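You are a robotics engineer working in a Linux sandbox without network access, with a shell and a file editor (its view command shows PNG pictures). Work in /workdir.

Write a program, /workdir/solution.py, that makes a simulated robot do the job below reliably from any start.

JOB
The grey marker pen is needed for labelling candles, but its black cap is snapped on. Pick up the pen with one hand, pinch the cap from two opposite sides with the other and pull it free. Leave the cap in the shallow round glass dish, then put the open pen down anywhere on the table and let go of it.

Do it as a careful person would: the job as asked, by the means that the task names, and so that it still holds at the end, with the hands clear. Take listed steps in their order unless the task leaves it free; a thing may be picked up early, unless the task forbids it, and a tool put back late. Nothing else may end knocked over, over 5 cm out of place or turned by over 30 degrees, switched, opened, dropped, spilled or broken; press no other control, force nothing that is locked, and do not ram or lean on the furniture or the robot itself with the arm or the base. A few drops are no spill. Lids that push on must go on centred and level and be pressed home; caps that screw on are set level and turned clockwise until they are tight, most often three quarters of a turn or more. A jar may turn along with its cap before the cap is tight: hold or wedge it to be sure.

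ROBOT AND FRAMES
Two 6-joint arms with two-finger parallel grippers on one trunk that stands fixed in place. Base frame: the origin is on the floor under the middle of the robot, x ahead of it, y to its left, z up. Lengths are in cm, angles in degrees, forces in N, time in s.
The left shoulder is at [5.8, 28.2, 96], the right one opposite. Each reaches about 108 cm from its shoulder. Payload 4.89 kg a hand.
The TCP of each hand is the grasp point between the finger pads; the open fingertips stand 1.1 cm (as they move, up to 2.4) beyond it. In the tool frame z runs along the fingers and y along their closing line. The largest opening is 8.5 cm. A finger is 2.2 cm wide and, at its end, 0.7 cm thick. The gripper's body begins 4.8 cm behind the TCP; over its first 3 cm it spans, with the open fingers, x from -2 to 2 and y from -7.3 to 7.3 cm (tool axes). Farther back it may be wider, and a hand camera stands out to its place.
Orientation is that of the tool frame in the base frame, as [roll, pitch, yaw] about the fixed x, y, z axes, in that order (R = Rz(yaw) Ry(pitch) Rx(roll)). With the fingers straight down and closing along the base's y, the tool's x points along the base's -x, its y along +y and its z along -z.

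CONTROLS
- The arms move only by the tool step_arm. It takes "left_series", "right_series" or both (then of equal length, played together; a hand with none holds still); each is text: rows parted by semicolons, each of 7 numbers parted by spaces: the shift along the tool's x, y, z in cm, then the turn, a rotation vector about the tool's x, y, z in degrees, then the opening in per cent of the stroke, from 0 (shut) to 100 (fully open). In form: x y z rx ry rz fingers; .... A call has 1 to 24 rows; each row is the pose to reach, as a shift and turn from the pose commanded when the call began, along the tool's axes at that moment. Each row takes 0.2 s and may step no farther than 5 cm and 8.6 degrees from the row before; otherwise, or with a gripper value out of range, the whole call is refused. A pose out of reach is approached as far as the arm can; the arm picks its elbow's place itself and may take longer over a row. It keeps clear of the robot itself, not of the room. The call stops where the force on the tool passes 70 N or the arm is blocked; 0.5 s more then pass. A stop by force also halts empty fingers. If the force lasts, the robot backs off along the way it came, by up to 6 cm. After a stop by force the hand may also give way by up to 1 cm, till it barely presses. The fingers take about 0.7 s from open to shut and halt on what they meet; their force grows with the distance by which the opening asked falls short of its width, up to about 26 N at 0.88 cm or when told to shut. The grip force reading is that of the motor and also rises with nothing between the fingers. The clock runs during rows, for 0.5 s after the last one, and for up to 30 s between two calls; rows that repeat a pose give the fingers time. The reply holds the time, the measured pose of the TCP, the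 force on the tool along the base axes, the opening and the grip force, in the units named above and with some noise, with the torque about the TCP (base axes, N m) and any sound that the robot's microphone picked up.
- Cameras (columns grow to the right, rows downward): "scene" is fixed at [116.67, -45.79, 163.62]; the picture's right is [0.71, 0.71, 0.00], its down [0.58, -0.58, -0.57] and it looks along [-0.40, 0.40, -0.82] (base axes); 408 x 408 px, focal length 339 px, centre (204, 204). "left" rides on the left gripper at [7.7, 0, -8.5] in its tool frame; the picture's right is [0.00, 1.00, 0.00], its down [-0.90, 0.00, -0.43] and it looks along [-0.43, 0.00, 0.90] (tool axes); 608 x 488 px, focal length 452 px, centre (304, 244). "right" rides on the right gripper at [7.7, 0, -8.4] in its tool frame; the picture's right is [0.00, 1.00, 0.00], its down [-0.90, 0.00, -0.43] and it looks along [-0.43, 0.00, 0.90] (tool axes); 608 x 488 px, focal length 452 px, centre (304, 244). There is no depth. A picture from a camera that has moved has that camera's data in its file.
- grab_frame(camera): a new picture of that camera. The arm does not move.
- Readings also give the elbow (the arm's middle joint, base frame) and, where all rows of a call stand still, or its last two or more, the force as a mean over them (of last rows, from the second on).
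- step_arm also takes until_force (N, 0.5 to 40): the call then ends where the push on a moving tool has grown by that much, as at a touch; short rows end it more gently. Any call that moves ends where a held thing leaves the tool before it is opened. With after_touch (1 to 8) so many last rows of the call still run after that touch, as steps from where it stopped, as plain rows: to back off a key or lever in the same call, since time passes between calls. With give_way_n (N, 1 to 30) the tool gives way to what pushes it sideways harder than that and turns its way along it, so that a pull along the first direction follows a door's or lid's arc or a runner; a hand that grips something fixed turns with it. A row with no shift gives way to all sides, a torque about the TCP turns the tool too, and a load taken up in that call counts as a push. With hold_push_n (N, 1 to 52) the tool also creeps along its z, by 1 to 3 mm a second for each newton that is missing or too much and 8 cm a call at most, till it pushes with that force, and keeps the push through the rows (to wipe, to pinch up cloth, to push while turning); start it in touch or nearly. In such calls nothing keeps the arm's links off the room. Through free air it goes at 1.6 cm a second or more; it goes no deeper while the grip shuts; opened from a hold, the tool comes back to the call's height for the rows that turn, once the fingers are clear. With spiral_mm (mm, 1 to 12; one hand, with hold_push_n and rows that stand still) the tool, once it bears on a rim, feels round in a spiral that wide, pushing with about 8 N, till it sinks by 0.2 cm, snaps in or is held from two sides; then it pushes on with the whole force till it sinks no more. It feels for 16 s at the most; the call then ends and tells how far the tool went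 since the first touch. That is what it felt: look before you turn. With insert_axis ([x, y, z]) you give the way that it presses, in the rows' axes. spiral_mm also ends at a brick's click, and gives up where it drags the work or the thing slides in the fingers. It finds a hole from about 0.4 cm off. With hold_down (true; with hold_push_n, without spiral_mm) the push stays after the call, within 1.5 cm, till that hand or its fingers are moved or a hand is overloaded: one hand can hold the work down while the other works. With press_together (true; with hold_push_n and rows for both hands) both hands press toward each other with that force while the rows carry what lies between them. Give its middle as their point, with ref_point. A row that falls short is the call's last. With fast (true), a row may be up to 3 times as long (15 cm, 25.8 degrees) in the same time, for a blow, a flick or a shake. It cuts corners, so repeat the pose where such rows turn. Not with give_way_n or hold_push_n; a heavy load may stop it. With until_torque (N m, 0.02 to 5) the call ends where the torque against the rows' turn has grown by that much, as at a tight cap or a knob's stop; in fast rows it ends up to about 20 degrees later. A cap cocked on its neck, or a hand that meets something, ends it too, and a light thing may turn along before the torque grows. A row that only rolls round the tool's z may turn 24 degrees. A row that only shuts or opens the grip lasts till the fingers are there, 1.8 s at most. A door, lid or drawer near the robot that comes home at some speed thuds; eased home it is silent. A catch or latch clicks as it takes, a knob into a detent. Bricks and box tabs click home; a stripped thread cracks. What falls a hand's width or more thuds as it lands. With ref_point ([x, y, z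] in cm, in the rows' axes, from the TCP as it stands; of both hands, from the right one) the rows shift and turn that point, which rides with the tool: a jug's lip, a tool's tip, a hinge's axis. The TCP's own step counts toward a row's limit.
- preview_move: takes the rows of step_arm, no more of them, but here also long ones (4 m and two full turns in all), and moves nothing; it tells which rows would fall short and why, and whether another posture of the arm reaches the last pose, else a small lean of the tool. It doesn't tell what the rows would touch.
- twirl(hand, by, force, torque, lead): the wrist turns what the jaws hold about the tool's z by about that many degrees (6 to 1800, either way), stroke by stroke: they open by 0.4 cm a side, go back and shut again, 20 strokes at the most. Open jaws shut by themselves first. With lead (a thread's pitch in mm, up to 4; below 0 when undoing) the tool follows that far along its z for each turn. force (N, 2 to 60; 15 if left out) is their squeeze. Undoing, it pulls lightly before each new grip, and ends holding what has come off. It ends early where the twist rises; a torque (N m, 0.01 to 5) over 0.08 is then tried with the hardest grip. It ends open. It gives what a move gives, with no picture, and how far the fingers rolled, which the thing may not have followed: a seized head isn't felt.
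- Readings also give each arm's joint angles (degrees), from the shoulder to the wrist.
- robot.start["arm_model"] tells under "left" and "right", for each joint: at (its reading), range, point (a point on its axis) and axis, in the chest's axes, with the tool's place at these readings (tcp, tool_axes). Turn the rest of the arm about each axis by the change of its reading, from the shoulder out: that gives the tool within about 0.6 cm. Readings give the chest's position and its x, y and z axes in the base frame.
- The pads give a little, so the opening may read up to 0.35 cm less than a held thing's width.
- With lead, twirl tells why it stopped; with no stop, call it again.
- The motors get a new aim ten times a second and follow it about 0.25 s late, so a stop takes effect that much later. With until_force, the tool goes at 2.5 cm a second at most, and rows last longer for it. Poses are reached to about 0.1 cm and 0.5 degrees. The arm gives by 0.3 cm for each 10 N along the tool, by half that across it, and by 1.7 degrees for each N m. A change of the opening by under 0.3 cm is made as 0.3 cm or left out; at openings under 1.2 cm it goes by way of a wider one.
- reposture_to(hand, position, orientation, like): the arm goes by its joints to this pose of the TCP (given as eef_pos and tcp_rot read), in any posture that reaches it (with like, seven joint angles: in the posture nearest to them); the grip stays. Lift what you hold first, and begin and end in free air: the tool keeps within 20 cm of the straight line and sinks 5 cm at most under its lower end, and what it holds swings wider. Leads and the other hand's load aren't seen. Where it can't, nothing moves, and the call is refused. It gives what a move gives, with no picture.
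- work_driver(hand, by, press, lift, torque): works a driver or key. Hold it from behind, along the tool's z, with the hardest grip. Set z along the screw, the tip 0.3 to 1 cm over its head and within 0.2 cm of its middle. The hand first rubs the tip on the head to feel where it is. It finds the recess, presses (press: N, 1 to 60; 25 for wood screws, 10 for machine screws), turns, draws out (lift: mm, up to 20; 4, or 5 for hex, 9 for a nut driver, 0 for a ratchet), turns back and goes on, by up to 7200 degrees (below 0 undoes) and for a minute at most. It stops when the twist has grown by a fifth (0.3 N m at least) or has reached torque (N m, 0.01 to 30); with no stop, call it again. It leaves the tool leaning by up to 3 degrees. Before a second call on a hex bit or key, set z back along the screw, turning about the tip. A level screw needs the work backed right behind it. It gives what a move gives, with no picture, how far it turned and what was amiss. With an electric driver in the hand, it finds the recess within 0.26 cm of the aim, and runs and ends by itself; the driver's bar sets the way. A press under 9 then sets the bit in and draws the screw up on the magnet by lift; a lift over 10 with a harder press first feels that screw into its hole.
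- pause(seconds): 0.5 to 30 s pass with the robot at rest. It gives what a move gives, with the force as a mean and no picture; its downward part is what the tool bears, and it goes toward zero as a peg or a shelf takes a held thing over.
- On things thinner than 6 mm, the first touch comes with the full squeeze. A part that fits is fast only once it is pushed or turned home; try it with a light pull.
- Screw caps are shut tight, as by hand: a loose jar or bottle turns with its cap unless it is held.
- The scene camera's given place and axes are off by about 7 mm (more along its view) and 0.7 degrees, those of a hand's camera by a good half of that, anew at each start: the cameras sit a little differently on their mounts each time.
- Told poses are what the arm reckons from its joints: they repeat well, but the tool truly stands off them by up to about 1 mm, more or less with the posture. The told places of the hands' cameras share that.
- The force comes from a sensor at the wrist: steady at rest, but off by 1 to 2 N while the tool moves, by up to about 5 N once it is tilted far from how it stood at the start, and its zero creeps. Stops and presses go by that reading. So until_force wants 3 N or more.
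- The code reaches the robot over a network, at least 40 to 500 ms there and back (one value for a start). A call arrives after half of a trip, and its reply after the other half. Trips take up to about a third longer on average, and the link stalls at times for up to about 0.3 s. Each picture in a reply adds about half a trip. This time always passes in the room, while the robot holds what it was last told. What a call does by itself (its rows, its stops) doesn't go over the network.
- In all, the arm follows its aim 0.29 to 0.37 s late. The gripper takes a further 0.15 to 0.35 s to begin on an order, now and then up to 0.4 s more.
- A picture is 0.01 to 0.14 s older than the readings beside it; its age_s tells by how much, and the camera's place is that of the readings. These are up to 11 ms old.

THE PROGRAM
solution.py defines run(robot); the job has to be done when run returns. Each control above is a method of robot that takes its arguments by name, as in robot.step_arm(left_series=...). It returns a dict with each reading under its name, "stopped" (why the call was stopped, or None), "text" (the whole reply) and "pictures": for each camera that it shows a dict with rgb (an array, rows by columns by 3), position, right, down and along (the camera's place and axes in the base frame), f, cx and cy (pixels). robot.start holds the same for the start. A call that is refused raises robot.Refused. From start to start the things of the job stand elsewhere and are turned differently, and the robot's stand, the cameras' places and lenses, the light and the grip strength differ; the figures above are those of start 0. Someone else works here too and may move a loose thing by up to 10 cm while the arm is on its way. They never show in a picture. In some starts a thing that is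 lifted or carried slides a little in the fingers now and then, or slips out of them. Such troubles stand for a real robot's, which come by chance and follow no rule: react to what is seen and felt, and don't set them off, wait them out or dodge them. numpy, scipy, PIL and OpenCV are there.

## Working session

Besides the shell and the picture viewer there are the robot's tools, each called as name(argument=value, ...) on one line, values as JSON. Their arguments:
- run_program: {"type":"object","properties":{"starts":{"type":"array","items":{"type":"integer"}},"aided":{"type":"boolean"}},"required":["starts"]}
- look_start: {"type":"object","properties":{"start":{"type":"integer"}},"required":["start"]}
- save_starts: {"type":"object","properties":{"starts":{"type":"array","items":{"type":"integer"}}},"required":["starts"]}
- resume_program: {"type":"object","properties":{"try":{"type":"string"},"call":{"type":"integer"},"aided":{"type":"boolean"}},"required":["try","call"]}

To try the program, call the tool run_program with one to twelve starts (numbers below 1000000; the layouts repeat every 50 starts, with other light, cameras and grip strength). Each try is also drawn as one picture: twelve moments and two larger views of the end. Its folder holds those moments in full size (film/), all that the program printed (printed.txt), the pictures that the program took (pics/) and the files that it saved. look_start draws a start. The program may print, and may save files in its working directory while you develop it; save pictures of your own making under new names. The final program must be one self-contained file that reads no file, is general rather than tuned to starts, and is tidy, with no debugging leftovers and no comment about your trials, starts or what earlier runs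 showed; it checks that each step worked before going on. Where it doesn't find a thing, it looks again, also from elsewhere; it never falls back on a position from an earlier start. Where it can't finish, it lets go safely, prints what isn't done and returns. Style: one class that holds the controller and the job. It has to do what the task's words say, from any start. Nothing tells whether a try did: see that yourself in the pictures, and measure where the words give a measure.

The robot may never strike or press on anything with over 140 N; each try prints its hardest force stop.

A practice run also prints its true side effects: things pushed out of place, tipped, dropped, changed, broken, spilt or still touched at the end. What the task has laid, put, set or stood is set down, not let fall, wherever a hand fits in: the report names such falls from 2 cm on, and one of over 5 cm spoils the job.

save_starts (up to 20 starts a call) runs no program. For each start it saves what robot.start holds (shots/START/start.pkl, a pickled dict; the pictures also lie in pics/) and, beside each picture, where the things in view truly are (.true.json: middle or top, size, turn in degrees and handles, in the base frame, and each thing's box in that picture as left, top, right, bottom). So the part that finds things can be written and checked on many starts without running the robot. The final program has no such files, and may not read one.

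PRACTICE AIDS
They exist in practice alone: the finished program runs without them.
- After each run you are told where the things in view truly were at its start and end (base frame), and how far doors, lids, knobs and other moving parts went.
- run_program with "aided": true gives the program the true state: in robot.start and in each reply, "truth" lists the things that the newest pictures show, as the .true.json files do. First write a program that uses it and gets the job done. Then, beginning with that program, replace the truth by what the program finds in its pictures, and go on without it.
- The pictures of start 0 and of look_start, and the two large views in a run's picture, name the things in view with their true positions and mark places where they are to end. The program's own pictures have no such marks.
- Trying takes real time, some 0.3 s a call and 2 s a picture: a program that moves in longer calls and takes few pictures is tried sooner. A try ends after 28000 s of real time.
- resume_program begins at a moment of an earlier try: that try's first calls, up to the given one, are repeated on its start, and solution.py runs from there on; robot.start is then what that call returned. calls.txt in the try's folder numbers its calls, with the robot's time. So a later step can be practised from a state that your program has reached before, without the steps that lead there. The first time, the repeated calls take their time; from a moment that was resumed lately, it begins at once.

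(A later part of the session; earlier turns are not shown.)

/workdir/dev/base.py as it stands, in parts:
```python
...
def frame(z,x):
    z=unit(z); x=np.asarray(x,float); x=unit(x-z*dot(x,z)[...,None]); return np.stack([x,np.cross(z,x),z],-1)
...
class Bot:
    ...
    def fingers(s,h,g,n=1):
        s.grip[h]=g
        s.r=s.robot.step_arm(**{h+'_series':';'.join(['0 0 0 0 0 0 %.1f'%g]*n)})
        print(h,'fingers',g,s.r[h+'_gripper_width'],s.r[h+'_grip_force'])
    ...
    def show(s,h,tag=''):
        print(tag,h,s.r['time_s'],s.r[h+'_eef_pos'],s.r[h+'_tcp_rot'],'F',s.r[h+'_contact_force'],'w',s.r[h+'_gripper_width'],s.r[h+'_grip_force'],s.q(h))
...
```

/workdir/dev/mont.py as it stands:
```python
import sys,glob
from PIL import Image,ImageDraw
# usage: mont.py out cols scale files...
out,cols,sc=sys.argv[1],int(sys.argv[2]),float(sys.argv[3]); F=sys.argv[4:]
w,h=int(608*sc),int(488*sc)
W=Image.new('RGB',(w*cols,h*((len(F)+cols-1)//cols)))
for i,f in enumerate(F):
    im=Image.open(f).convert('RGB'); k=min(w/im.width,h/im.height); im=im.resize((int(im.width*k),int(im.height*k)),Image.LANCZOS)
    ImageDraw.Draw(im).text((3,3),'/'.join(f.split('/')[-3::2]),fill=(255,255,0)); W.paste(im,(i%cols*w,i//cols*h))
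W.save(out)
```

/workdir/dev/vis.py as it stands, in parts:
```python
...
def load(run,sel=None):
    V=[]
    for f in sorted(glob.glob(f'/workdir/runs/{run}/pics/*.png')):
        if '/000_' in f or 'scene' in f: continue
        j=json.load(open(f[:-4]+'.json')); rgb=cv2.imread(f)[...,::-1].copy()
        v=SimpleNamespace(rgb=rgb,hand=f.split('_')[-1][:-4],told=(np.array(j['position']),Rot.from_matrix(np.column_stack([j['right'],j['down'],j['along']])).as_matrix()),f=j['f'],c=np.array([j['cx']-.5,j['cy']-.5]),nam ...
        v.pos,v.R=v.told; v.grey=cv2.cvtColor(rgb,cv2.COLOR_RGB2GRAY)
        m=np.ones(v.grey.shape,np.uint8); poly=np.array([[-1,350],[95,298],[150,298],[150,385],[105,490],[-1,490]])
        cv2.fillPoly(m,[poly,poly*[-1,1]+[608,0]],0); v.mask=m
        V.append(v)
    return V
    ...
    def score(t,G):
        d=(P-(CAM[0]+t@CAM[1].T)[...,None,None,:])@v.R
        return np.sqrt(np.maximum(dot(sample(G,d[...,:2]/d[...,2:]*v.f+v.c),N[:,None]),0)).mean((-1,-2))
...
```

run_program(starts=[1,3,8,5,10,12,14,15], aided=true)

```text
start 1: the program ran to its end; ended at 69 s after 66 calls; force stops 0; side effects: none; picture: runs/011_start1/film.png
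truly, at the start (base frame, cm): marker pen middle [102.0, 2.2, 85.0], turned 0.0 degrees; glass dish middle [117.8, -1.2, 76.7], turned 0.0 degrees; round scale power key middle [86.2, -36.2, 77.8], slid to -0.0 (shut 0.0, open 0.1); round scale tare key middle [86.4, -27.7, 77.8], slid to -0.0 (shut 0.0, open 0.1); bar spoon middle [97.1, -48.9, 88.8], turned -116.0 degrees; round scale middle [92.7, -32.1, 76.9], turned -92.0 degrees; tall steel jug middle [95.7, -13.6, 82.1], turned -29.0 degrees; shallow plastic cup middle [86.8, -57.1, 77.1], turned -90.0 degrees; small steel jug middle [96.1, -54.2, 81.1], turned 67.0 degrees
truly, at the end (base frame, cm): marker pen middle [102.0, 2.2, 85.0], turned 0.0 degrees; glass dish middle [117.8, -1.2, 76.7], turned 0.0 degrees; bar spoon middle [97.1, -48.9, 88.8], turned -116.0 degrees; shallow plastic cup middle [86.8, -57.1, 77.1], turned -90.0 degrees; round scale power key middle [86.2, -36.2, 77.8], slid to -0.0 (shut 0.0, open 0.1)
truly, parts that move: round scale power key slides from 0 (shut) to 1 (open) mm: -0 at the start, -0 to -0 on the way, -0 at the end; round scale tare key slides from 0 (shut) to 1 (open) mm: -0 at the start, -0 to -0 on the way, -0 at the end; thermometer trigger slides from 0 (shut) to 5 (open) mm: -0 at the start, -0 to -0 on the way, -0 at the end

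start 3: the program ran to its end; ended at 99 s after 66 calls; force stops 0; side effects: none; picture: runs/011_start3/film.png
truly, at the start (base frame, cm): marker pen middle [97.0, 2.2, 85.0], turned 0.0 degrees; glass dish middle [116.9, -21.1, 76.7], turned -165.0 degrees; round scale tare key middle [81.4, -27.7, 77.8], slid to -0.0 (shut 0.0, open 0.1); round scale power key middle [81.2, -36.2, 77.8], slid to -0.0 (shut 0.0, open 0.1); tall steel jug middle [90.7, -13.6, 82.1], turned -29.0 degrees; round scale middle [87.7, -32.1, 76.9], turned -92.0 degrees; bar spoon middle [92.1, -48.9, 88.8], turned -116.0 degrees; marker cap middle [96.9, 8.0, 85.0], turned 0.0 degrees
truly, at the end (base frame, cm): marker pen middle [97.0, 2.2, 85.0], turned 0.0 degrees; glass dish middle [116.9, -21.1, 76.7], turned -165.0 degrees; bar spoon middle [92.1, -48.9, 88.8], turned -116.0 degrees; shallow plastic cup middle [81.8, -57.1, 77.1], turned -90.0 degrees; round scale power key middle [81.2, -36.2, 77.8], slid to -0.0 (shut 0.0, open 0.1); small steel jug middle [91.1, -54.2, 81.1], turned 67.0 degrees
truly, parts that move: round scale tare key slides from 0 (shut) to 1 (open) mm: -0 at the start, -0 to -0 on the way, -0 at the end; round scale power key slides from 0 (shut) to 1 (open) mm: -0 at the start, -0 to -0 on the way, -0 at the end; thermometer trigger slides from 0 (shut) to 5 (open) mm: -0 at the start, -0 to -0 on the way, -0 at the end

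start 8: the program ran to its end; ended at 76 s after 66 calls; force stops 0; side effects: none; picture: runs/011_start8/film.png
truly, at the start (base frame, cm): marker pen middle [102.0, -2.8, 85.0], turned 0.0 degrees; glass dish middle [122.1, -25.0, 76.7], turned 1.0 degrees; round scale tare key middle [86.4, -32.7, 77.8], slid to -0.0 (shut 0.0, open 0.1); round scale power key middle [86.2, -41.2, 77.8], slid to -0.0 (shut 0.0, open 0.1)
truly, at the end (base frame, cm): marker pen middle [102.0, -2.8, 85.0], turned 0.0 degrees; glass dish middle [122.1, -25.0, 76.7], turned 1.0 degrees; bar spoon middle [97.1, -53.9, 88.8], turned -116.0 degrees; round scale power key middle [86.2, -41.2, 77.8], slid to -0.0 (shut 0.0, open 0.1)
truly, parts that move: round scale tare key slides from 0 (shut) to 1 (open) mm: -0 at the start, -0 to -0 on the way, -0 at the end; round scale power key slides from 0 (shut) to 1 (open) mm: -0 at the start, -0 to -0 on the way, -0 at the end; thermometer trigger slides from 0 (shut) to 5 (open) mm: -0 at the start, -0 to -0 on the way, -0 at the end

start 5: the program ran to its end; ended at 99 s after 66 calls; force stops 0; side effects: none; picture: runs/011_start5/film.png
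truly, at the start (base frame, cm): marker pen middle [102.0, -2.8, 85.0], turned 0.0 degrees; glass dish middle [115.0, -29.9, 76.7], turned -90.0 degrees; round scale power key middle [86.2, -41.2, 77.8], slid to -0.0 (shut 0.0, open 0.1); round scale tare key middle [86.4, -32.7, 77.8], slid to -0.0 (shut 0.0, open 0.1); bar spoon middle [97.1, -53.9, 88.8], turned -116.0 degrees; round scale middle [92.7, -37.1, 76.9], turned -92.0 degrees; shallow plastic cup middle [86.8, -62.1, 77.1], turned -90.0 degrees; tall steel jug middle [95.7, -18.6, 82.1], turned -29.0 degrees
truly, at the end (base frame, cm): marker pen middle [102.0, -2.8, 85.0], turned 0.0 degrees; glass dish middle [115.0, -29.9, 76.7], turned -90.0 degrees; bar spoon middle [97.1, -53.9, 88.8], turned -116.0 degrees; round scale power key middle [86.2, -41.2, 77.8], slid to -0.0 (shut 0.0, open 0.1)
truly, parts that move: round scale power key slides from 0 (shut) to 1 (open) mm: -0 at the start, -0 to -0 on the way, -0 at the end; round scale tare key slides from 0 (shut) to 1 (open) mm: -0 at the start, -0 to -0 on the way, -0 at the end; thermometer trigger slides from 0 (shut) to 5 (open) mm: -0 at the start, -0 to -0 on the way, -0 at the end

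start 10: the program ran to its end; ended at 77 s after 66 calls; force stops 0; side effects: none; picture: runs/011_start10/film.png
truly, at the start (base frame, cm): marker pen middle [92.0, -2.8, 85.0], turned 0.0 degrees; glass dish middle [105.0, -29.9, 76.7], turned -90.0 degrees; round scale tare key middle [76.4, -32.7, 77.8], slid to -0.0 (shut 0.0, open 0.1); round scale power key middle [76.2, -41.2, 77.8], slid to -0.0 (shut 0.0, open 0.1); tall steel jug middle [85.7, -18.6, 82.1], turned -29.0 degrees; round scale middle [82.7, -37.1, 76.9], turned -92.0 degrees; bar spoon middle [87.1, -53.9, 88.8], turned -116.0 degrees; wick holder middle [100.6, -19.7, 86.5], turned -78.0 degrees; card stand middle [97.0, -34.8, 77.7], turned -34.0 degrees; wick middle [100.5, -19.5, 84.5], turned -90.0 degrees; small steel jug middle [86.1, -59.2, 81.1], turned 67.0 degrees; grey candle jar middle [100.5, -19.5, 81.1], turned -90.0 degrees; shallow plastic cup middle [76.8, -62.1, 77.1], turned -90.0 degrees; glass beaker middle [98.6, -50.4, 79.6], turned -80.0 degrees
truly, at the end (base frame, cm): marker pen middle [92.0, -2.8, 85.0], turned 0.0 degrees; glass dish middle [105.0, -29.9, 76.7], turned -90.0 degrees; bar spoon middle [87.1, -53.9, 88.8], turned -116.0 degrees; round scale power key middle [76.2, -41.2, 77.8], slid to -0.0 (shut 0.0, open 0.1); small steel jug middle [86.1, -59.2, 81.1], turned 67.0 degrees; shallow plastic cup middle [76.8, -62.1, 77.1], turned -90.0 degrees; round scale tare key middle [76.4, -32.7, 77.8], slid to -0.0 (shut 0.0, open 0.1); round scale middle [82.7, -37.1, 76.9], turned -92.0 degrees
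truly, parts that move: round scale tare key slides from 0 (shut) to 1 (open) mm: -0 at the start, -0 to -0 on the way, -0 at the end; round scale power key slides from 0 (shut) to 1 (open) mm: -0 at the start, -0 to -0 on the way, -0 at the end; thermometer trigger slides from 0 (shut) to 5 (open) mm: -0 at the start, -0 to -0 on the way, -0 at the end

start 12: the program ran to its end; ended at 88 s after 66 calls; force stops 0; side effects: none; picture: runs/011_start12/film.png
truly, at the start (base frame, cm): marker pen middle [97.0, 7.2, 85.0], turned 0.0 degrees; glass dish middle [110.0, -19.9, 76.7], turned -90.0 degrees; round scale power key middle [81.2, -31.2, 77.8], slid to -0.0 (shut 0.0, open 0.1); bar spoon middle [92.1, -43.9, 88.8], turned -116.0 degrees; round scale tare key middle [81.4, -22.7, 77.8], slid to -0.0 (shut 0.0, open 0.1); round scale middle [87.7, -27.1, 76.9], turned -92.0 degrees; small steel jug middle [91.1, -49.2, 81.1], turned 67.0 degrees; shallow plastic cup middle [81.8, -52.1, 77.1], turned -90.0 degrees; tall steel jug middle [90.7, -8.6, 82.1], turned -29.0 degrees; card stand middle [102.0, -24.8, 77.7], turned -34.0 degrees; glass beaker middle [103.6, -40.4, 79.6], turned -80.0 degrees; wick holder middle [104.6, -48.8, 86.5], turned -128.0 degrees; wick middle [104.2, -49.4, 84.2], turned -90.0 degrees; wick holder middle [105.6, -9.7, 86.5], turned -78.0 degrees; thermometer trigger middle [107.5, -31.7, 77.9], slid to -0.0 (shut 0.0, open 0.5); white candle jar middle [104.1, -49.4, 81.1], turned -90.0 degrees
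truly, at the end (base frame, cm): marker pen middle [97.0, 7.2, 85.0], turned 0.0 degrees; glass dish middle [110.0, -19.9, 76.7], turned -90.0 degrees; bar spoon middle [92.1, -43.9, 88.8], turned -116.0 degrees; shallow plastic cup middle [81.8, -52.1, 77.1], turned -90.0 degrees; small steel jug middle [91.1, -49.2, 81.1], turned 67.0 degrees; round scale power key middle [81.2, -31.2, 77.8], slid to -0.0 (shut 0.0, open 0.1)
truly, parts that move: round scale power key slides from 0 (shut) to 1 (open) mm: -0 at the start, -0 to -0 on the way, -0 at the end; round scale tare key slides from 0 (shut) to 1 (open) mm: -0 at the start, -0 to -0 on the way, -0 at the end; thermometer trigger slides from 0 (shut) to 5 (open) mm: -0 at the start, -0 to -0 on the way, -0 at the end

start 14: the program ran to its end; ended at 77 s after 66 calls; force stops 0; side effects: none; picture: runs/011_start14/film.png
truly, at the start (base frame, cm): marker pen middle [92.0, 7.2, 85.0], turned 0.0 degrees; glass dish middle [105.0, -19.9, 76.7], turned -90.0 degrees; round scale power key middle [76.2, -31.2, 77.8], slid to -0.0 (shut 0.0, open 0.1); round scale tare key middle [76.4, -22.7, 77.8], slid to -0.0 (shut 0.0, open 0.1); bar spoon middle [87.1, -43.9, 88.8], turned -116.0 degrees; round scale middle [82.7, -27.1, 76.9], turned -92.0 degrees; tall steel jug middle [85.7, -8.6, 82.1], turned -29.0 degrees; shallow plastic cup middle [76.8, -52.1, 77.1], turned -90.0 degrees; small steel jug middle [86.1, -49.2, 81.1], turned 67.0 degrees; marker cap middle [91.9, 13.0, 85.0], turned 0.0 degrees
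truly, at the end (base frame, cm): marker pen middle [92.0, 7.2, 85.0], turned 0.0 degrees; glass dish middle [105.0, -19.9, 76.7], turned -90.0 degrees; bar spoon middle [87.1, -43.9, 88.8], turned -116.0 degrees; shallow plastic cup middle [76.8, -52.1, 77.1], turned -90.0 degrees; small steel jug middle [86.1, -49.2, 81.1], turned 67.0 degrees; round scale power key middle [76.2, -31.2, 77.8], slid to -0.0 (shut 0.0, open 0.1); wick holder middle [99.6, -48.8, 86.5], turned -128.0 degrees
truly, parts that move: round scale power key slides from 0 (shut) to 1 (open) mm: -0 at the start, -0 to -0 on the way, -0 at the end; round scale tare key slides from 0 (shut) to 1 (open) mm: -0 at the start, -0 to -0 on the way, -0 at the end; thermometer trigger slides from 0 (shut) to 5 (open) mm: -0 at the start, -0 to -0 on the way, -0 at the end

start 15: the program ran to its end; ended at 94 s after 66 calls; force stops 0; side effects: none; picture: runs/011_start15/film.png
truly, at the start (base frame, cm): marker pen middle [102.0, 2.2, 85.0], turned 0.0 degrees; glass dish middle [115.0, -24.9, 76.7], turned -90.0 degrees; round scale tare key middle [86.4, -27.7, 77.8], slid to -0.0 (shut 0.0, open 0.1); round scale power key middle [86.2, -36.2, 77.8], slid to -0.0 (shut 0.0, open 0.1); tall steel jug middle [95.7, -13.6, 82.1], turned -29.0 degrees; round scale middle [92.7, -32.1, 76.9], turned -92.0 degrees; bar spoon middle [97.1, -48.9, 88.8], turned -116.0 degrees
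truly, at the end (base frame, cm): marker pen middle [102.0, 2.2, 85.0], turned 0.0 degrees; glass dish middle [115.0, -24.9, 76.7], turned -90.0 degrees; bar spoon middle [97.1, -48.9, 88.8], turned -116.0 degrees; shallow plastic cup middle [86.8, -57.1, 77.1], turned -90.0 degrees; round scale power key middle [86.2, -36.2, 77.8], slid to -0.0 (shut 0.0, open 0.1)
truly, parts that move: round scale tare key slides from 0 (shut) to 1 (open) mm: -0 at the start, -0 to -0 on the way, -0 at the end; round scale power key slides from 0 (shut) to 1 (open) mm: -0 at the start, -0 to -0 on the way, -0 at the end; thermometer trigger slides from 0 (shut) to 5 (open) mm: -0 at the start, -0 to -0 on the way, -0 at the end
```

```bash
cd /workdir; cat > dev/p1.py <<'E'
"""Uncap the marker pen, leave its cap in the glass dish and lay the open pen on the table.

Lengths are in cm, angles in degrees, places in the base frame.
"""
import itertools
from types import SimpleNamespace

import cv2
import numpy as np
from scipy import ndimage
from scipy.optimize import least_squares
from scipy.spatial import cKDTree
from scipy.spatial.transform import Rotation

UP = np.array([0.0, 0.0, 1.0])
OTHER = {"left": "right", "right": "left"}

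# The pen and its parts, as stretches of its axis. That runs from the cap's middle to the rear end.
CAP, BARREL, PEN = (-1.85, 1.85), (-0.45, 12.05), (-1.85, 12.05)
PEN_RADIUS = 0.55
# The dish: the radii of its flat bottom and its rim, and their heights over the table.
DISH_RADII, DISH_HEIGHTS = (2.9, 4.22), (0.3, 1.25)

# The arm's links, the joints that move, and the hand camera's place and axes in the tool frame.
UPPER_ARM, FOREARM, WRIST_OFFSET, WRIST, TOOL = 42.5, 39.2, 13.4, 10.0, 24.2
JOINTS = [0, 1, 3, 4, 5, 6]
STROKE = 8.5
CAMERA_AT = np.array([7.68, 0.0, -8.46])
CAMERA_AXES = Rotation.from_euler("zy", [90, -25.49], degrees=True).as_matrix()

# Postures with the hand high over the table: at rest, and three arcs along which the base joint
# sweeps the camera in steps of the given angle.
REST = np.array([-20.0, 10, 80, 92, 90, 0])
ARCS = (((22, 59, 83, 90, 0), 11.5), ((19, 78, 127, 90, 168), -8.7), ((42, 54, 131, 90, 168), 7.3))

# The mapped part of the room, and the size of the map's cells.
MAP_LOW, MAP_HIGH, CELL = np.array([55.0, -75, 70]), np.array([140.0, 65, 112]), 0.5


# ---------------------------------------------------------------------------------------------
# Geometry

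def dot(a, b):
    return (a * b).sum(-1)


def length(v):
    return np.linalg.norm(v, axis=-1)


def unit(v):
    return v / length(v)[..., None]


def apply(axes, v):
    return (axes @ v[..., None])[..., 0]


def heading(yaw, dip):
    """The direction with this compass angle that points `dip` below the horizon."""
    yaw, dip = np.broadcast_arrays(np.radians(yaw), np.radians(dip))
    return np.stack([np.cos(yaw) * np.cos(dip), np.sin(yaw) * np.cos(dip), -np.sin(dip)], -1)


def yaw_dip(direction):
    x, y, z = np.moveaxis(direction, -1, 0)
    return np.degrees(np.arctan2(y, x)), np.degrees(np.arctan2(-z, np.hypot(x, y)))


def turned(order, *angles):
    """Rotation matrices from turns about the named axes, each taken in the frame left by the last."""
    angles = np.stack(np.broadcast_arrays(*angles), -1)
    flat = Rotation.from_euler(order, angles.reshape(-1, len(order)), degrees=True).as_matrix()
    return flat.reshape(angles.shape[:-1] + (3, 3))


def lattice(low, high, step):
    return np.stack(np.meshgrid(*[np.arange(a, b, step) for a, b in zip(low, high)], indexing="ij"), -1)


def climb(score, start, spread, rounds=12, count=300):
    """Maximise a vectorised score by the cross-entropy method; returns the best point and its score."""
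    rng = np.random.default_rng(0)
    best = mean = np.array(start, float)
    scatter = np.diag(np.square(spread))
    for _ in range(rounds):
        trials = rng.multivariate_normal(mean, scatter, count)
        trials[0] = best
        scores = score(trials)
        elite = trials[np.argsort(-scores)[:count // 10]]
        offsets = elite - mean
        best, mean = elite[0], elite.mean(0)
        scatter = 0.85 * offsets.T @ offsets / len(elite) + 0.15 * scatter
    return best, scores.max()


# ---------------------------------------------------------------------------------------------
# Kinematics and the robot's shape

def forward(arm, q):
    """The TCP, the tool's axes, and the elbow and the three wrist joints at joint angles q."""
    bearing = heading(arm.side * q[..., 0], 0)
    across = np.cross(UP, bearing)
    q = np.radians(q)[..., None]

    def link(angle):
        return bearing * np.sin(angle) + UP * np.cos(angle)

    bend = q[..., 1, :] + q[..., 2, :]
    neck = link(bend - q[..., 3, :] + np.pi / 2)
    elbow = arm.base + UPPER_ARM * link(q[..., 1, :])
    wrist1 = elbow + FOREARM * link(bend)
    wrist2 = wrist1 + arm.side * WRIST_OFFSET * across
    wrist3 = wrist2 + WRIST * neck
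    z = np.sin(q[..., 4, :]) * np.cross(across, neck) + arm.side * np.cos(q[..., 4, :]) * across
    x = -np.cos(q[..., 5, :]) * neck - arm.side * np.sin(q[..., 5, :]) * np.cross(z, neck)
    return wrist3 + TOOL * z, np.stack([x, np.cross(z, x), z], -1), (elbow, wrist1, wrist2, wrist3)


def inverse(arm, tcp, axes):
    """The joint angles (elbow up) for a pose, and how much farther the arm could stretch."""
    x, z = axes[..., 0], axes[..., 2]
    wrist3 = tcp - TOOL * z - arm.base
    swing = np.arcsin(np.clip(arm.side * WRIST_OFFSET / length(wrist3[..., :2]), -1, 1))
    yaw = np.arctan2(wrist3[..., 1], wrist3[..., 0]) - swing
    bearing = heading(np.degrees(yaw), 0)
    across = np.cross(UP, bearing)
    neck = unit(np.cross(z, across))
    out, up = dot(wrist3 - WRIST * neck, bearing), (wrist3 - WRIST * neck)[..., 2]
    span = np.hypot(out, up)
    elbow = np.arccos(np.clip((span ** 2 - UPPER_ARM ** 2 - FOREARM ** 2) / (2 * UPPER_ARM * FOREARM), -1, 1))
    shoulder = np.arctan2(out, up) - np.arctan2(FOREARM * np.sin(elbow), UPPER_ARM + FOREARM * np.cos(elbow))
    pitch = shoulder + elbow + np.pi / 2 - np.arctan2(dot(neck, bearing), neck[..., 2])
    sway = np.arccos(np.clip(arm.side * dot(z, across), -1, 1))
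    roll = np.arctan2(-arm.side * dot(x, np.cross(z, neck)), -dot(x, neck))
    q = np.degrees(np.stack([arm.side * yaw, shoulder, elbow, pitch, sway, roll], -1))
    return q, UPPER_ARM + FOREARM - span


def fingertip(width):
    """How far the fingertips stand beyond the TCP at this opening."""
    return np.sqrt(5.7 ** 2 - (width / 2 - 0.55) ** 2) - 3.26


def hand_shape(width):
    """Balls that cover the hand: x, y, z in the tool frame, radius, and the room wished around each."""
    y, z = width / 2, fingertip(width)
    finger = [(x, y + 0.35, z - back, 0.4, 0.5) for x in (-0.7, 0.7) for back in (0.4, 1.4, 2.4)]
    finger += [(0, y + 0.95, z - 3.0, 1.1, 0.7), (0, y + 1.6, z - 4.8, 1.6, 1.0),
               (0, y / 2 + 1.0, z / 2 - 6.1, 2.1, 1.0), (0, 0.7 * y + 3.7, 1.3 * z - 7.8, 1.5, 1.0),
               (0, 0.15 * y + 5.5, 1.8 * z - 10.6, 1.5, 1.2)]
    body = [(0, 0, -back, 4.2, 1.5) for back in (10, 13.5, 17, 20.5, 24.2, 28)]
    body += [(-3.2, 0, -9.7, 2.9, 1.5), (4.8, 0, -11, 2.4, 1.5), (8.3, 1, -9.7, 2.5, 1.5), (8.3, -1, -9.7, 2.5, 1.5)]
    return np.concatenate([finger, np.multiply(finger, [1, -1, 1, 1, 1]), body])


def robot_shape(arm, q, width, load):
    """Balls that cover an arm, its hand and its load: centres, radii and the room wished."""
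    tcp, axes, (elbow, wrist1, wrist2, wrist3) = forward(arm, q)
    balls = hand_shape(width)
    if load:
        first, last = load.span[0] + 0.4, load.span[1] - 0.4
        steps = np.linspace(first, last, 2 + int((last - first) / 1.3))
        balls = np.concatenate([balls, [(*(load.at + t * load.axis), PEN_RADIUS, 0.8) for t in steps]])
    links = [elbow + t * (wrist1 - elbow) for t in np.linspace(0.3, 0.9, 6)]
    links += [wrist1 + t * (wrist2 - wrist1) for t in (-0.35, 0, 0.35, 0.7)]
    links += [wrist2 + t * (wrist3 - wrist2) for t in (-0.4, 0, 0.5)]
    centres = np.concatenate([tcp[..., None, :] + balls[:, :3] @ np.swapaxes(axes, -1, -2), np.stack(links, -2)], -2)
    return centres, np.r_[balls[:, 3], [4.3] * len(links)], np.r_[balls[:, 4], [2.0] * len(links)]


def grasp_pose(point, inward, tilt, lean, flip, depth):
    """The pose that pinches a rod at `point`, the fingertips `depth` past its axis.

    `inward` runs along the rod to its other end. The hand comes from above, tilted about the rod
    and leaning toward `inward`; its camera is on the inward side, or with flip = 180 on the other.
    """
    axes = turned("ZYXYZ"[:2], *yaw_dip(inward)) @ turned("XYZ", 180 + tilt, lean, flip)
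    return point - np.asarray(fingertip(2 * PEN_RADIUS) - depth)[..., None] * axes[..., 2], axes
E
sed -i 's/"ZYXYZ"\[:2\]/"ZY"/' dev/p1.py
cat > /tmp/t2.py <<'E'
exec(open('dev/p1.py').read())
np.set_printoptions(precision=3,suppress=True)
print(CAMERA_AXES)
print(grasp_pose(np.zeros(3),np.array([1.,0,0]),0,50,0,0))
print(grasp_pose(np.zeros(3),np.array([0.,1,0]),np.array([0,45.]),0,0,1))
print(hand_shape(8.5)[6:11],hand_shape(0)[6:11])
E
python3 /tmp/t2.py
```

```text
[[ 0.    -0.903 -0.43 ]
 [ 1.     0.     0.   ]
 [ 0.    -0.43   0.903]]
(array([-1.869,  0.   ,  1.568]), array([[ 0.643, -0.   ,  0.766],
       [ 0.   , -1.   , -0.   ],
       [ 0.766,  0.   , -0.643]]))
(array([[-0.   ,  0.   ,  1.44 ],
       [ 1.018, -0.   ,  1.018]]), array([[[ 0.   ,  1.   ,  0.   ],
        [ 1.   , -0.   , -0.   ],
        [ 0.   ,  0.   , -1.   ]],

       [[ 0.   ,  0.707, -0.707],
        [ 1.   , -0.   ,  0.   ],
        [ 0.   , -0.707, -0.707]]]))
[[ 0.     5.2   -1.924  1.1    0.7  ]
 [ 0.     5.85  -3.724  1.6    1.   ]
 [ 0.     3.125 -5.562  2.1    1.   ]
 [ 0.     6.675 -6.401  1.5    1.   ]
 [ 0.     6.138 -8.663  1.5    1.2  ]] [[ 0.     0.95  -0.587  1.1    0.7  ]
 [ 0.     1.6   -2.387  1.6    1.   ]
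 [ 0.     1.    -4.893  2.1    1.   ]
 [ 0.     3.7   -4.663  1.5    1.   ]
 [ 0.     5.5   -6.256  1.5    1.2  ]]
```

```bash
cd /workdir; cat > dev/p2.py <<'E'


# ---------------------------------------------------------------------------------------------
# Pictures

def make_view(hand, picture, mount, shapes):
    """A picture with its camera's pose; its mask leaves out what the given balls hide."""
    rgb = np.asarray(picture["rgb"], np.uint8)
    axes = Rotation.from_matrix(np.column_stack([picture["right"], picture["down"], picture["along"]]))
    view = SimpleNamespace(hand=hand, told=(np.array(picture["position"]), axes.as_matrix()), f=picture["f"],
                           centre=np.array([picture["cx"], picture["cy"]]) - 0.5,
                           grey=cv2.cvtColor(rgb, cv2.COLOR_RGB2GRAY), mask=np.ones(rgb.shape[:2], np.uint8))
    remount(view, mount)
    for centres, radii, _ in shapes:
        depths = (centres - view.at) @ view.axes[:, 2]
        for pixel, radius, depth in zip(project(view, centres), radii, depths):
            if depth > radius + 2:
                cv2.circle(view.mask, tuple(int(p) for p in pixel), int(view.f * (radius + 0.15) / depth), 0, -1)
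    view.log = np.log(cv2.GaussianBlur(rgb.astype(np.float32), (0, 0), 0.7) + 20)
    view.light = view.log.mean(-1)
    view.level = np.percentile(view.light[::4, ::4], 75)
    return view


def remount(view, mount):
    """Correct the told pose of the camera by the shift and turn of its mount."""
    at, axes = view.told
    view.at = at + axes @ mount[:3]
    view.axes = axes @ Rotation.from_rotvec(mount[3:], degrees=True).as_matrix()


def project(view, points):
    local = (points - view.at) @ view.axes
    return local[..., :2] / np.maximum(local[..., 2:], 1e-3) * view.f + view.centre


def rays(view, pixels):
    flat = (pixels - view.centre) / view.f
    return np.concatenate([flat, np.ones_like(flat[..., :1])], -1) @ view.axes.T


def at_height(view, pixels, z):
    ray = rays(view, pixels)
    return view.at + ray * ((z - view.at[2]) / np.minimum(ray[..., 2], -1e-3))[..., None]


def plane_to_picture(view, z):
    lens = np.array([[view.f, 0, view.centre[0]], [0, view.f, view.centre[1]], [0, 0, 1]])
    return lens @ view.axes.T @ np.array([[1, 0, -view.at[0]], [0, 1, -view.at[1]], [0, 0, z - view.at[2]]])


def warp(image, homography, shape):
    return cv2.warpPerspective(image, homography, shape[::-1], flags=cv2.INTER_LINEAR | cv2.WARP_INVERSE_MAP)


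def from_above(view, image, cells, z):
    """The image as it falls on a level lattice of cells at height z."""
    (x, y), step = cells[0, 0], cells[1, 0, 0] - cells[0, 0, 0]
    return warp(image, plane_to_picture(view, z) @ [[0, step, x], [step, 0, y], [0, 0, 1]], cells.shape[:2])


def sample(image, pixels):
    """The image's values at any array of pixel places; zero outside it."""
    flat = pixels.reshape(-1, 2).astype(np.float32)
    table = np.pad(flat, ((0, -len(flat) % 1024), (0, 0))).reshape(-1, 1024, 2)
    values = cv2.remap(image, table, None, cv2.INTER_LINEAR).reshape((-1,) + image.shape[2:])
    return values[:len(flat)].reshape(pixels.shape[:-1] + image.shape[2:])


def gradient(image):
    return np.stack([cv2.Sobel(image, cv2.CV_32F, 1, 0), cv2.Sobel(image, cv2.CV_32F, 0, 1)], -1) / 8


def showing(views, point, count):
    """The nearest views that show the point."""
    views = [view for view in views if sample(view.mask, project(view, point))]
    return sorted(views, key=lambda view: length(view.at - point))[:count]


def mount_shift(views, turn):
    """The camera's shift on its mount, from where the edges of the open fingers show."""
    edges = np.median([gradient(np.log(view.grey + np.float32(12))) for view in views], 0).astype(np.float32)
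    camera = SimpleNamespace(told=(CAMERA_AT, CAMERA_AXES), f=views[0].f, centre=views[0].centre)
    remount(camera, np.r_[0, 0, 0, turn])
    outline = np.array([[(-1.1, 4.26, 0.4), (-1.1, 4.26, -1.6), (0, -1, 0)],
                        [(0.5, 4.26, 1.1), (-0.5, 4.26, 1.1), (0, -1, 0)],
                        [(0.93, 4.35, 0.93), (0.93, 4.9, 0.93), (1, 0, 1)]])
    first, last, outward = np.concatenate([outline, outline * [1, -1, 1]]).transpose(1, 0, 2)
    points = np.linspace(first, last, 12, axis=1)
    normal = unit(project(camera, last) - project(camera, first))[:, ::-1] * [1, -1]
    normal *= np.sign(dot(normal, project(camera, first + 0.1 * outward) - project(camera, first)))[:, None]
    shift = np.zeros(3)
    for reach, step, blur in ((1.2, 0.08, 2.5), (0.12, 0.015, 1.0)):
        trials = shift + lattice([-reach] * 3, [reach + step / 2] * 3, step).reshape(-1, 3)
        pixels = project(camera, points - (trials @ CAMERA_AXES.T)[:, None, None])
        rise = dot(sample(cv2.GaussianBlur(edges, (0, 0), blur), pixels), normal[:, None])
        shift = trials[np.sqrt(np.maximum(rise, 0)).mean((1, 2)).argmax()]
    return shift


def calibrate(views):
    """How both cameras sit on their mounts: turns from matched features, shifts from the fingers."""
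    def miss(one, two, first, second):
        baseline, ray = two.at - one.at, rays(two, second)
        plane, other_plane = np.cross(baseline, rays(one, first)), np.cross(baseline, ray)
        scale = np.hypot(length(plane @ two.axes[:, :2]), length(other_plane @ one.axes[:, :2]))
        return dot(plane, ray) * one.f / scale

    def misses(turns):
        mounts["left"][3:], mounts["right"][3:] = turns[:3], turns[3:]
        for view in views:
            remount(view, mounts[view.hand])
        return np.concatenate([miss(*pair) for pair in pairs] + [turns])

    sift, features, pairs = cv2.SIFT_create(900, contrastThreshold=0.02), [], []
    for view in views:
        spots, looks = sift.detectAndCompute(view.grey, view.mask)
        if len(spots) >= 8:
            features.append((view, np.array([spot.pt for spot in spots]) - 0.25, looks))
    for (one, spots, looks), (two, other_spots, other_looks) in itertools.combinations(features, 2):
        if 4 < length(one.at - two.at) < 40:
            nearest = cv2.BFMatcher().knnMatch(looks, other_looks, 2)
            matches = [a for a, b in nearest if a.distance < 0.7 * b.distance]
            first, second = spots[[m.queryIdx for m in matches]], other_spots[[m.trainIdx for m in matches]]
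            near = np.abs(miss(one, two, first, second)) < 15
            if near.sum() >= 8:
                pairs.append((one, two, first[near], second[near]))
    mounts, turns = {hand: np.zeros(6) for hand in OTHER}, np.zeros(6)
    for scale in (1.5, 0.5, 0.4):
        for hand, mount in mounts.items():
            mount[:3] = mount_shift([view for view in views if view.hand == hand], mount[3:])
        turns = least_squares(misses, turns, loss="cauchy", f_scale=scale, max_nfev=12).x
        misses(turns)
    return mounts


def edge_points(view, views, scale=0.67, window=(7, 7)):
    """Where the view's edges lie in the room, by sweeping a level plane through its neighbours."""
    def texture(of):
        grey = cv2.GaussianBlur(of.grey.astype(np.float32), (0, 0), 0.6)
        grey = np.log(cv2.resize(grey, None, fx=scale, fy=scale, interpolation=cv2.INTER_AREA) + 25)
        mask = cv2.resize(of.mask, grey.shape[::-1], interpolation=cv2.INTER_NEAREST)
        detail = grey - cv2.GaussianBlur(grey, (0, 0), 2.5)
        return grey, mask, mask * detail / np.sqrt(cv2.blur(detail ** 2, window) + 0.008 ** 2)

    def overlap(other):
        baseline = length(other.at - view.at)
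        return (baseline > 5) * sample(other.mask, project(other, probes)).mean() / max(baseline, 11)

    grey, mask, own = texture(view)
    strength = length(gradient(grey))
    edge = (strength > np.maximum(0.018, 0.7 * cv2.dilate(strength, None))) & (cv2.erode(mask, np.ones((9, 9))) > 0)
    index = np.flatnonzero(edge)
    pixels = (np.argwhere(edge)[:, ::-1] + 0.5) / scale - 0.5
    probes = at_height(view, pixels[::20], 82.0)
    neighbours = sorted(views, key=overlap)[-6:]
    shrink = np.array([[scale, 0, scale / 2 - 0.5], [0, scale, scale / 2 - 0.5], [0, 0, 1]])
    heights = view.at[2] - 1 / np.linspace(1 / (view.at[2] - MAP_LOW[2]), 1 / max(view.at[2] - 106, 16), 130)
    match = np.empty((len(heights), len(neighbours), len(index)), np.float32)
    for n, other in enumerate(neighbours):
        pattern = texture(other)[2]
        for k, z in enumerate(heights):
            link = shrink @ plane_to_picture(other, z) @ np.linalg.inv(shrink @ plane_to_picture(view, z))
            seen = warp(pattern, link, own.shape)
            power = cv2.blur(seen * seen, window).flat[index] + 0.1
            match[k, n] = cv2.blur(seen * own, window).flat[index] / np.sqrt(power)
    match = np.sort(match, 1)[:, -3:].mean(1) / np.sqrt(cv2.blur(own * own, window).flat[index] + 0.1)
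    levels, level = np.arange(len(heights)), match[1:-1].argmax(0) + 1
    below, best, above = (match[level + k, np.arange(len(index))] for k in (-1, 0, 1))
    rival = np.where(np.abs(levels[:, None] - level) > 3, match, 0).max(0)
    sure = (best > 0.6) & (best > rival + 0.08) & (best > np.maximum(below, above))
    level = level + 0.5 * (below - above) / np.minimum(below - 2 * best + above, -1e-6)
    return at_height(view, pixels[sure], np.interp(level[sure], levels, heights))


def point_cloud(views):
    """The edge points on which at least three views agree."""
    clouds = [edge_points(view, views) for view in views]
    points = np.concatenate(clouds)
    votes = sum(cKDTree(cloud).query(points, distance_upper_bound=0.45)[0] < 1 for cloud in clouds)
    return points[(votes >= 3) & (points > MAP_LOW).all(1) & (points < MAP_HIGH).all(1)]


def peaks(scores, apart, count):
    """The indices of the highest scores that lie some cells apart."""
    tops = np.argwhere((scores == ndimage.maximum_filter(scores, 2 * apart + 1)) & (scores > 0))
    return sorted(map(tuple, tops), key=lambda index: -scores[index])[:count]


def rim_scores(views, centres):
    """How clearly the views show the dish's rim, a thin dark ring, around each of these centres."""
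    spokes, found, seen = heading(np.arange(0, 360, 6), 0), 0, 25
    for view in views:
        rings = [project(view, centres[:, None] + spokes * (DISH_RADII[1] + d)) for d in (-0.3, 0, 0.3)]
        inner, middle, outer = (sample(view.light, ring) for ring in rings)
        clear = sample(view.mask, rings[0]) * sample(view.mask, rings[2])
        found += (np.tanh(np.maximum(np.minimum(inner, outer) - middle, 0) / 0.07) * clear).sum(1)
        seen += clear.sum(1)
    return found / seen


def find_rim(views, low, high, z):
    """The centre of the dish's rim, within a rectangle and near height z, and its score."""
    step = 0.15
    cells = lattice(low, high, step)

    def moved(image, offset):
        return cv2.warpAffine(image, np.c_[np.eye(2), offset[1::-1] / step], image.shape[::-1])

    maps = [(from_above(view, view.light, cells, z),
             from_above(view, cv2.erode(view.mask, np.ones((9, 9)), borderValue=0), cells, z)) for view in views]
    maps = [(light, mask) for light, mask in maps if mask.any()]
    votes = np.zeros(cells.shape[:2], np.float32)
    for spoke in heading(np.arange(0, 180, 9), 0):
        line, seen = np.zeros_like(votes), 0.5
        for light, mask in maps:
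            dip = np.minimum(moved(light, 0.3 * spoke), moved(light, -0.3 * spoke)) - light
            line += np.tanh(np.maximum(dip, 0) / 0.07) * mask
            seen += mask
        line = np.minimum(cv2.dilate(line / seen, np.ones((2, 2))), 0.55)
        votes += moved(line, DISH_RADII[1] * spoke) + moved(line, -DISH_RADII[1] * spoke)
    fits = [(None, 0.0)]
    for index in peaks(votes, 12, 4):
        near = showing(views, np.r_[cells[index], z], 8) or views[:8]
        fits.append(climb(lambda c: rim_scores(near, c), np.r_[cells[index], z], (0.15, 0.15, 0.2), 6, 150))
    return max(fits, key=lambda fit: fit[1])


def pen_scores(views, poses, span, blur):
    """How well the views show this part of the pen at each pose (the cap's middle, yaw and dip).

    The cap is dark against its surroundings; the barrel is light and has an edge on both sides.
    """
    middle, axis = poses[:, None, :3], heading(poses[:, 3], poses[:, 4])[:, None]
    cap = middle + axis * np.linspace(-1.2, 1.65, 6)[:, None]
    barrel = middle + axis * np.linspace(2.3, 11.2, 14)[:, None]
    found, seen = 0, 1.0
    for view in views:
        def across(image, points, offset):
            outer, inner = project(view, points + offset), project(view, points - offset)
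            return sample(image, outer) - sample(image, inner), sample(view.mask, outer) * sample(view.mask, inner)

        def shade(points):
            pixels = project(view, points)
            return sample(view.light, pixels) - view.level, sample(view.mask, pixels)

        sight = unit(middle - view.at)
        side, slant = unit(np.cross(axis, sight)), dot(axis, sight)[..., None]
        gap = np.maximum(blur, 1.3 * length(middle - view.at)[..., None] / view.f)
        stretch = 1 / np.sqrt(1.01 - slant ** 2)
        ends, bulge = middle + side * np.array([[-0.25], [0], [0.25]]), 0.4 * slant * stretch
        cues = []
        if span != BARREL:
            borders = [(cap + s * side * PEN_RADIUS, s * side * gap) for s in (1, -1)]
            borders.append((ends + axis * (CAP[0] - np.abs(bulge)), -axis * gap * stretch))
            borders.append((ends + axis * (CAP[1] + (np.abs(bulge) if span == CAP else -bulge)), axis * gap * stretch))
            for points, offset in borders:
                rise, clear = across(view.light, points, offset)
                cues.append((np.tanh(rise / 0.6), clear))
            tone, clear = shade(cap)
            cues.append((np.clip(-(tone + 0.6) / 0.4, -1, 1), clear))
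        if span != CAP:
            for s in (1, -1):
                rise, clear = across(view.log, barrel + s * side * PEN_RADIUS, s * side * gap * 0.8)
                cues.append((np.tanh(length(2.5 * rise - 2 * rise.mean(-1, keepdims=True)) / 0.2), clear))
            tone, clear = shade(barrel)
            cues.append((np.clip((tone + 0.9) / 0.4, -1, 1), clear))
        found += sum((value * clear).mean(1) for value, clear in cues)
        seen += sum(0.8 * clear.mean(1) + 0.2 for _, clear in cues)
    return found / seen


def fit_pen(views, pose, spread, span):
    """The pose near this one that fits the views best, and its score."""
    for blur, share in ((0.35, 1.0), (0.16, 0.35), (0.08, 0.15)):
        pose, _ = climb(lambda poses: pen_scores(views, poses, span, blur), pose, share * np.array(spread), 6)
    return pose, pen_scores(views, pose[None], span, 0.16)[0]


def find_cap(views, low, high, heights, span):
    """The pose and score of the cap, alone or on the pen, within a rectangle and these heights."""
    cells, yaws = lattice(low, high, 0.25), np.arange(0, 180, 15)
    patch, kernels = lattice((-3, -3), (3.1, 3.1), 0.25), []
    for yaw in yaws:
        along, aside = np.abs(patch @ heading(yaw, 0)[:2]), np.abs(patch @ heading(yaw + 90, 0)[:2])
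        inside = (along < 1.6) & (aside < 0.4)
        around = (along < 2.9) & (aside < 1.4) & ((aside > 0.85) | (along > 2.2))
        kernels.append(inside / inside.sum() - around / around.sum())
    darks = [np.clip((view.level - 0.45 - view.light) / 0.5, 0, 1).astype(np.float32) * view.mask for view in views]
    fits, scores = [(None, 0.0)], []
    for z in heights:
        count = np.sum([from_above(view, view.mask, cells, z) for view in views], 0)
        dark = sum(from_above(view, dark, cells, z) for view, dark in zip(views, darks)) / np.maximum(count, 2)
        scores.append([cv2.filter2D(dark.astype(np.float32), -1, kernel) for kernel in kernels])
    scores = np.array(scores)
    for index in peaks(scores.max((0, 1)) - 0.3, 6, 6):
        level, turn = np.unravel_index(scores[..., index[0], index[1]].argmax(), scores.shape[:2])
        middle = np.r_[cells[index], heights[level]]
        near = showing(views, middle, 8)
        if len(near) >= 2:
            poses = np.array([np.r_[middle, yaws[turn] + d + half, 0] for d in range(-12, 13, 3) for half in (0, 180)])
            pose = poses[pen_scores(near, poses, span, 0.35).argmax()]
            fits.append(fit_pen(near, pose, (0.3, 0.3, 0.4, 4, 4), span))
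    return max(fits, key=lambda fit: fit[1])
E
cat > dev/off.py <<'E'
import glob,json,pickle,time,sys,os
exec(open('/workdir/dev/p1.py').read()); exec(open('/workdir/dev/p2.py').read())
np.set_printoptions(precision=2,suppress=True,linewidth=170)
def arms(st):
    s=pickle.load(open(f'/workdir/shots/{st%50}/start.pkl','rb'))
    return {h:SimpleNamespace(side=1 if h=='right' else -1,base=np.array(s['chest position'])+s['arm_model'][h]['point'][0],limits=np.array(s['arm_model'][h]['range'])[JOINTS]) for h in OTHER}
def loadv(f,A,mounts=None,width=8.5):
    j=json.load(open(f[:-4]+'.json')); j['rgb']=cv2.imread(f)[...,::-1].copy(); h=f.split('_')[-1][:-4]
    R=np.column_stack([j['right'],j['down'],j['along']])@CAMERA_AXES.T; p=np.array(j['position'])-R@CAMERA_AT
    v=make_view(h,j,mounts[h] if mounts else np.zeros(6),[robot_shape(A[h],inverse(A[h],p,R)[0],width,None)]); v.rgb=j['rgb']; v.name=os.path.basename(f); return v
def pics(run): return [f for f in sorted(glob.glob(f'/workdir/runs/{run}/pics/*.png')) if '/000_' not in f and 'scene' not in f]
def truth(st):
    T={}
    for c in ['scene','left','right']:
        for t in json.load(open(f'/workdir/shots/{st%50}/pics/000_{c}.true.json'))['things']: T[t['name']]=np.array(t['centre'])
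    return T
def survey(run,n=30):
    st=int(run.split('start')[1]); A=arms(st); V=[loadv(f,A) for f in pics(run)[:n]]; c=f'/workdir/dev/c_{run}.pkl'
    if not os.path.exists(c):
        t=time.time(); m=calibrate(V); t1=time.time(); P=point_cloud(V); print('times',t1-t,time.time()-t1); pickle.dump((m,P),open(c,'wb'))
    m,P=pickle.load(open(c,'rb'))
    for v in V: remount(v,m[v.hand])
    return st,A,V,m,P
def hpic(P,k=6):
    H=np.zeros((85*k,140*k),np.float32); ij=((P[:,:2]-MAP_LOW[:2])*k).astype(int); ok=(ij>=0).all(1)&(ij<H.shape).all(1)
    np.maximum.at(H,(ij[ok,0],ij[ok,1]),P[ok,2]); H=cv2.dilate(H,np.ones((2,2)))
    im=cv2.applyColorMap(np.clip((H-73)*8.5,0,255).astype(np.uint8),cv2.COLORMAP_TURBO); im[H==0]=0
    return im[::-1,::-1].copy()
E
cat > /tmp/t3.py <<'E'
exec(open('dev/off.py').read())
cv2.setNumThreads(1)
for run in sys.argv[1:]:
    st,A,V,m,P=survey(run); T=truth(st); print(run,m,len(P),flush=True)
    cv2.imwrite(f'/tmp/h{st}.png',hpic(P))
E
(python3 /tmp/t3.py 011_start{1,3,8,5} & python3 /tmp/t3.py 011_start{10,12,14,15}; wait); python3 dev/mont.py /tmp/m.png 2 1 /tmp/h{1,8,10,12}.png
```

```text
times 7.69577169418335 40.11325812339783
011_start1 {'left': array([ 0.11,  0.  , -0.22,  0.38,  0.17, -0.14]), 'right': array([-0.3 ,  0.07,  0.3 ,  0.1 , -0.45, -0.42])} 107111
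times 7.191607475280762 41.27965950965881
011_start10 {'left': array([-0.53,  0.18, -0.29, -0.07,  0.16,  0.12]), 'right': array([ 0.1 , -0.16, -0.09,  0.15,  0.31, -0.05])} 137184
times 7.089365243911743 39.0410897731781
011_start3 {'left': array([ 0.08,  0.19,  0.45,  0.15,  0.16, -0.18]), 'right': array([-0.06, -0.01,  0.37,  0.16, -0.04, -0.32])} 137578
times 7.8483662605285645 38.82184147834778
011_start12 {'left': array([ 0.05,  0.5 , -0.05, -0.59,  0.11, -0.01]), 'right': array([0.45, 0.11, 0.34, 0.12, 0.07, 0.12])} 136771
times 6.523606538772583 43.153292655944824
011_start8 {'left': array([-0.27,  0.05, -0.52, -0.37, -0.03,  0.07]), 'right': array([-0.19,  0.08, -0.27,  0.4 , -0.05,  0.23])} 114776
times 7.992663621902466 42.180763721466064
011_start14 {'left': array([-0.21,  0.23, -0.5 ,  0.04, -0.38,  0.29]), 'right': array([-0.01, -0.03, -0.33, -0.11, -0.14,  0.04])} 157089
times 6.464343547821045 40.0470085144043
011_start5 {'left': array([ 0.19,  0.13, -0.35,  0.59,  0.09, -0.57]), 'right': array([ 0.03, -0.11, -0.5 ,  0.24, -0.28,  0.52])} 121234
times 7.3487303256988525 41.63467264175415
011_start15 {'left': array([-0.05, -0.38, -0.17, -0.03,  0.11,  0.12]), 'right': array([ 0.  , -0.17,  0.34, -0.01, -0.2 , -0.15])} 121317
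```

View /tmp/m.png

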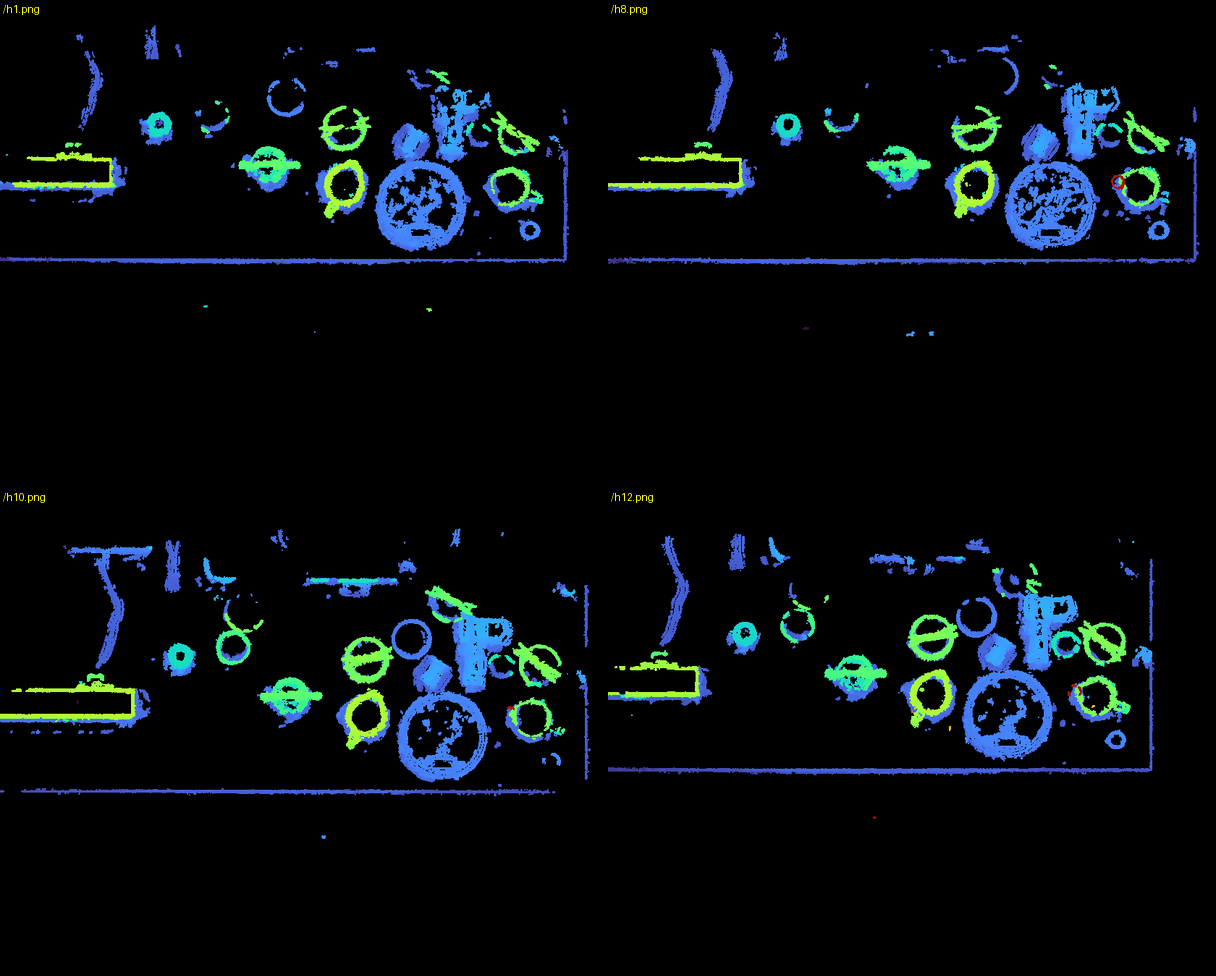

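```bash
cd /workdir; cat > /tmp/t4.py <<'E'
exec(open('dev/off.py').read())
for s in (1,3,8,5,10,12,14,15):
    m,P=pickle.load(open(f'dev/c_011_start{s}.pkl','rb')); T=truth(s); Q=P-np.r_[T['marker pen'][:2],0]
    hi=Q[(Q[:,2]>90)&(Q[:,1]<-40)&(Q[:,0]>-20)]; print(s,len(hi),np.histogram(hi[:,2],[90,93,96,99,103,112])[0],np.median(hi[hi[:,2]>99],0) if (hi[:,2]>99).any() else None, 'other high',len(Q[(Q[:,2]>93)&(Q[:,1]>-40)]))
st,A,V,m,P=survey('011_start1'); p=np.array([102-5.5,2.2-47.5,100.5]); T=[]
for v in V:
    u=project(v,p)
    if (u>0).all() and (u<[608,488]).all():
        im=v.rgb[...,::-1].copy(); im[v.mask==0]//=2; cv2.circle(im,tuple(int(x) for x in u),50,(0,0,255)); cv2.imwrite(f'/tmp/v{len(T)}.png',im); T.append(v.name)
print(T)
E
rm -f /tmp/v*.png; python3 /tmp/t4.py; python3 dev/mont.py /tmp/m.png 3 .7 /tmp/v?.png
```

```text
1 0 [0 0 0 0 0] None other high 0
3 56 [ 0  0  0 56  0] [ -4.3  -48.1  101.04] other high 0
8 450 [  0   0   0 450   0] [ -4.03 -50.48 101.16] other high 0
5 312 [  0   0   0 312   0] [ -4.47 -50.54 101.32] other high 0
10 81 [ 0  0  0 81  0] [ -2.66 -50.   101.24] other high 0
12 212 [  5   0   0 207   0] [ -3.67 -50.11 101.28] other high 42
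14 127 [  0   0   0 127   0] [ -2.89 -49.65 101.13] other high 0
15 73 [ 0  0  0 73  0] [ -3.99 -48.34 101.13] other high 29
['003_right.png', '006_right.png', '008_right.png', '023_right.png', '025_right.png', '027_right.png', '029_right.png']
```

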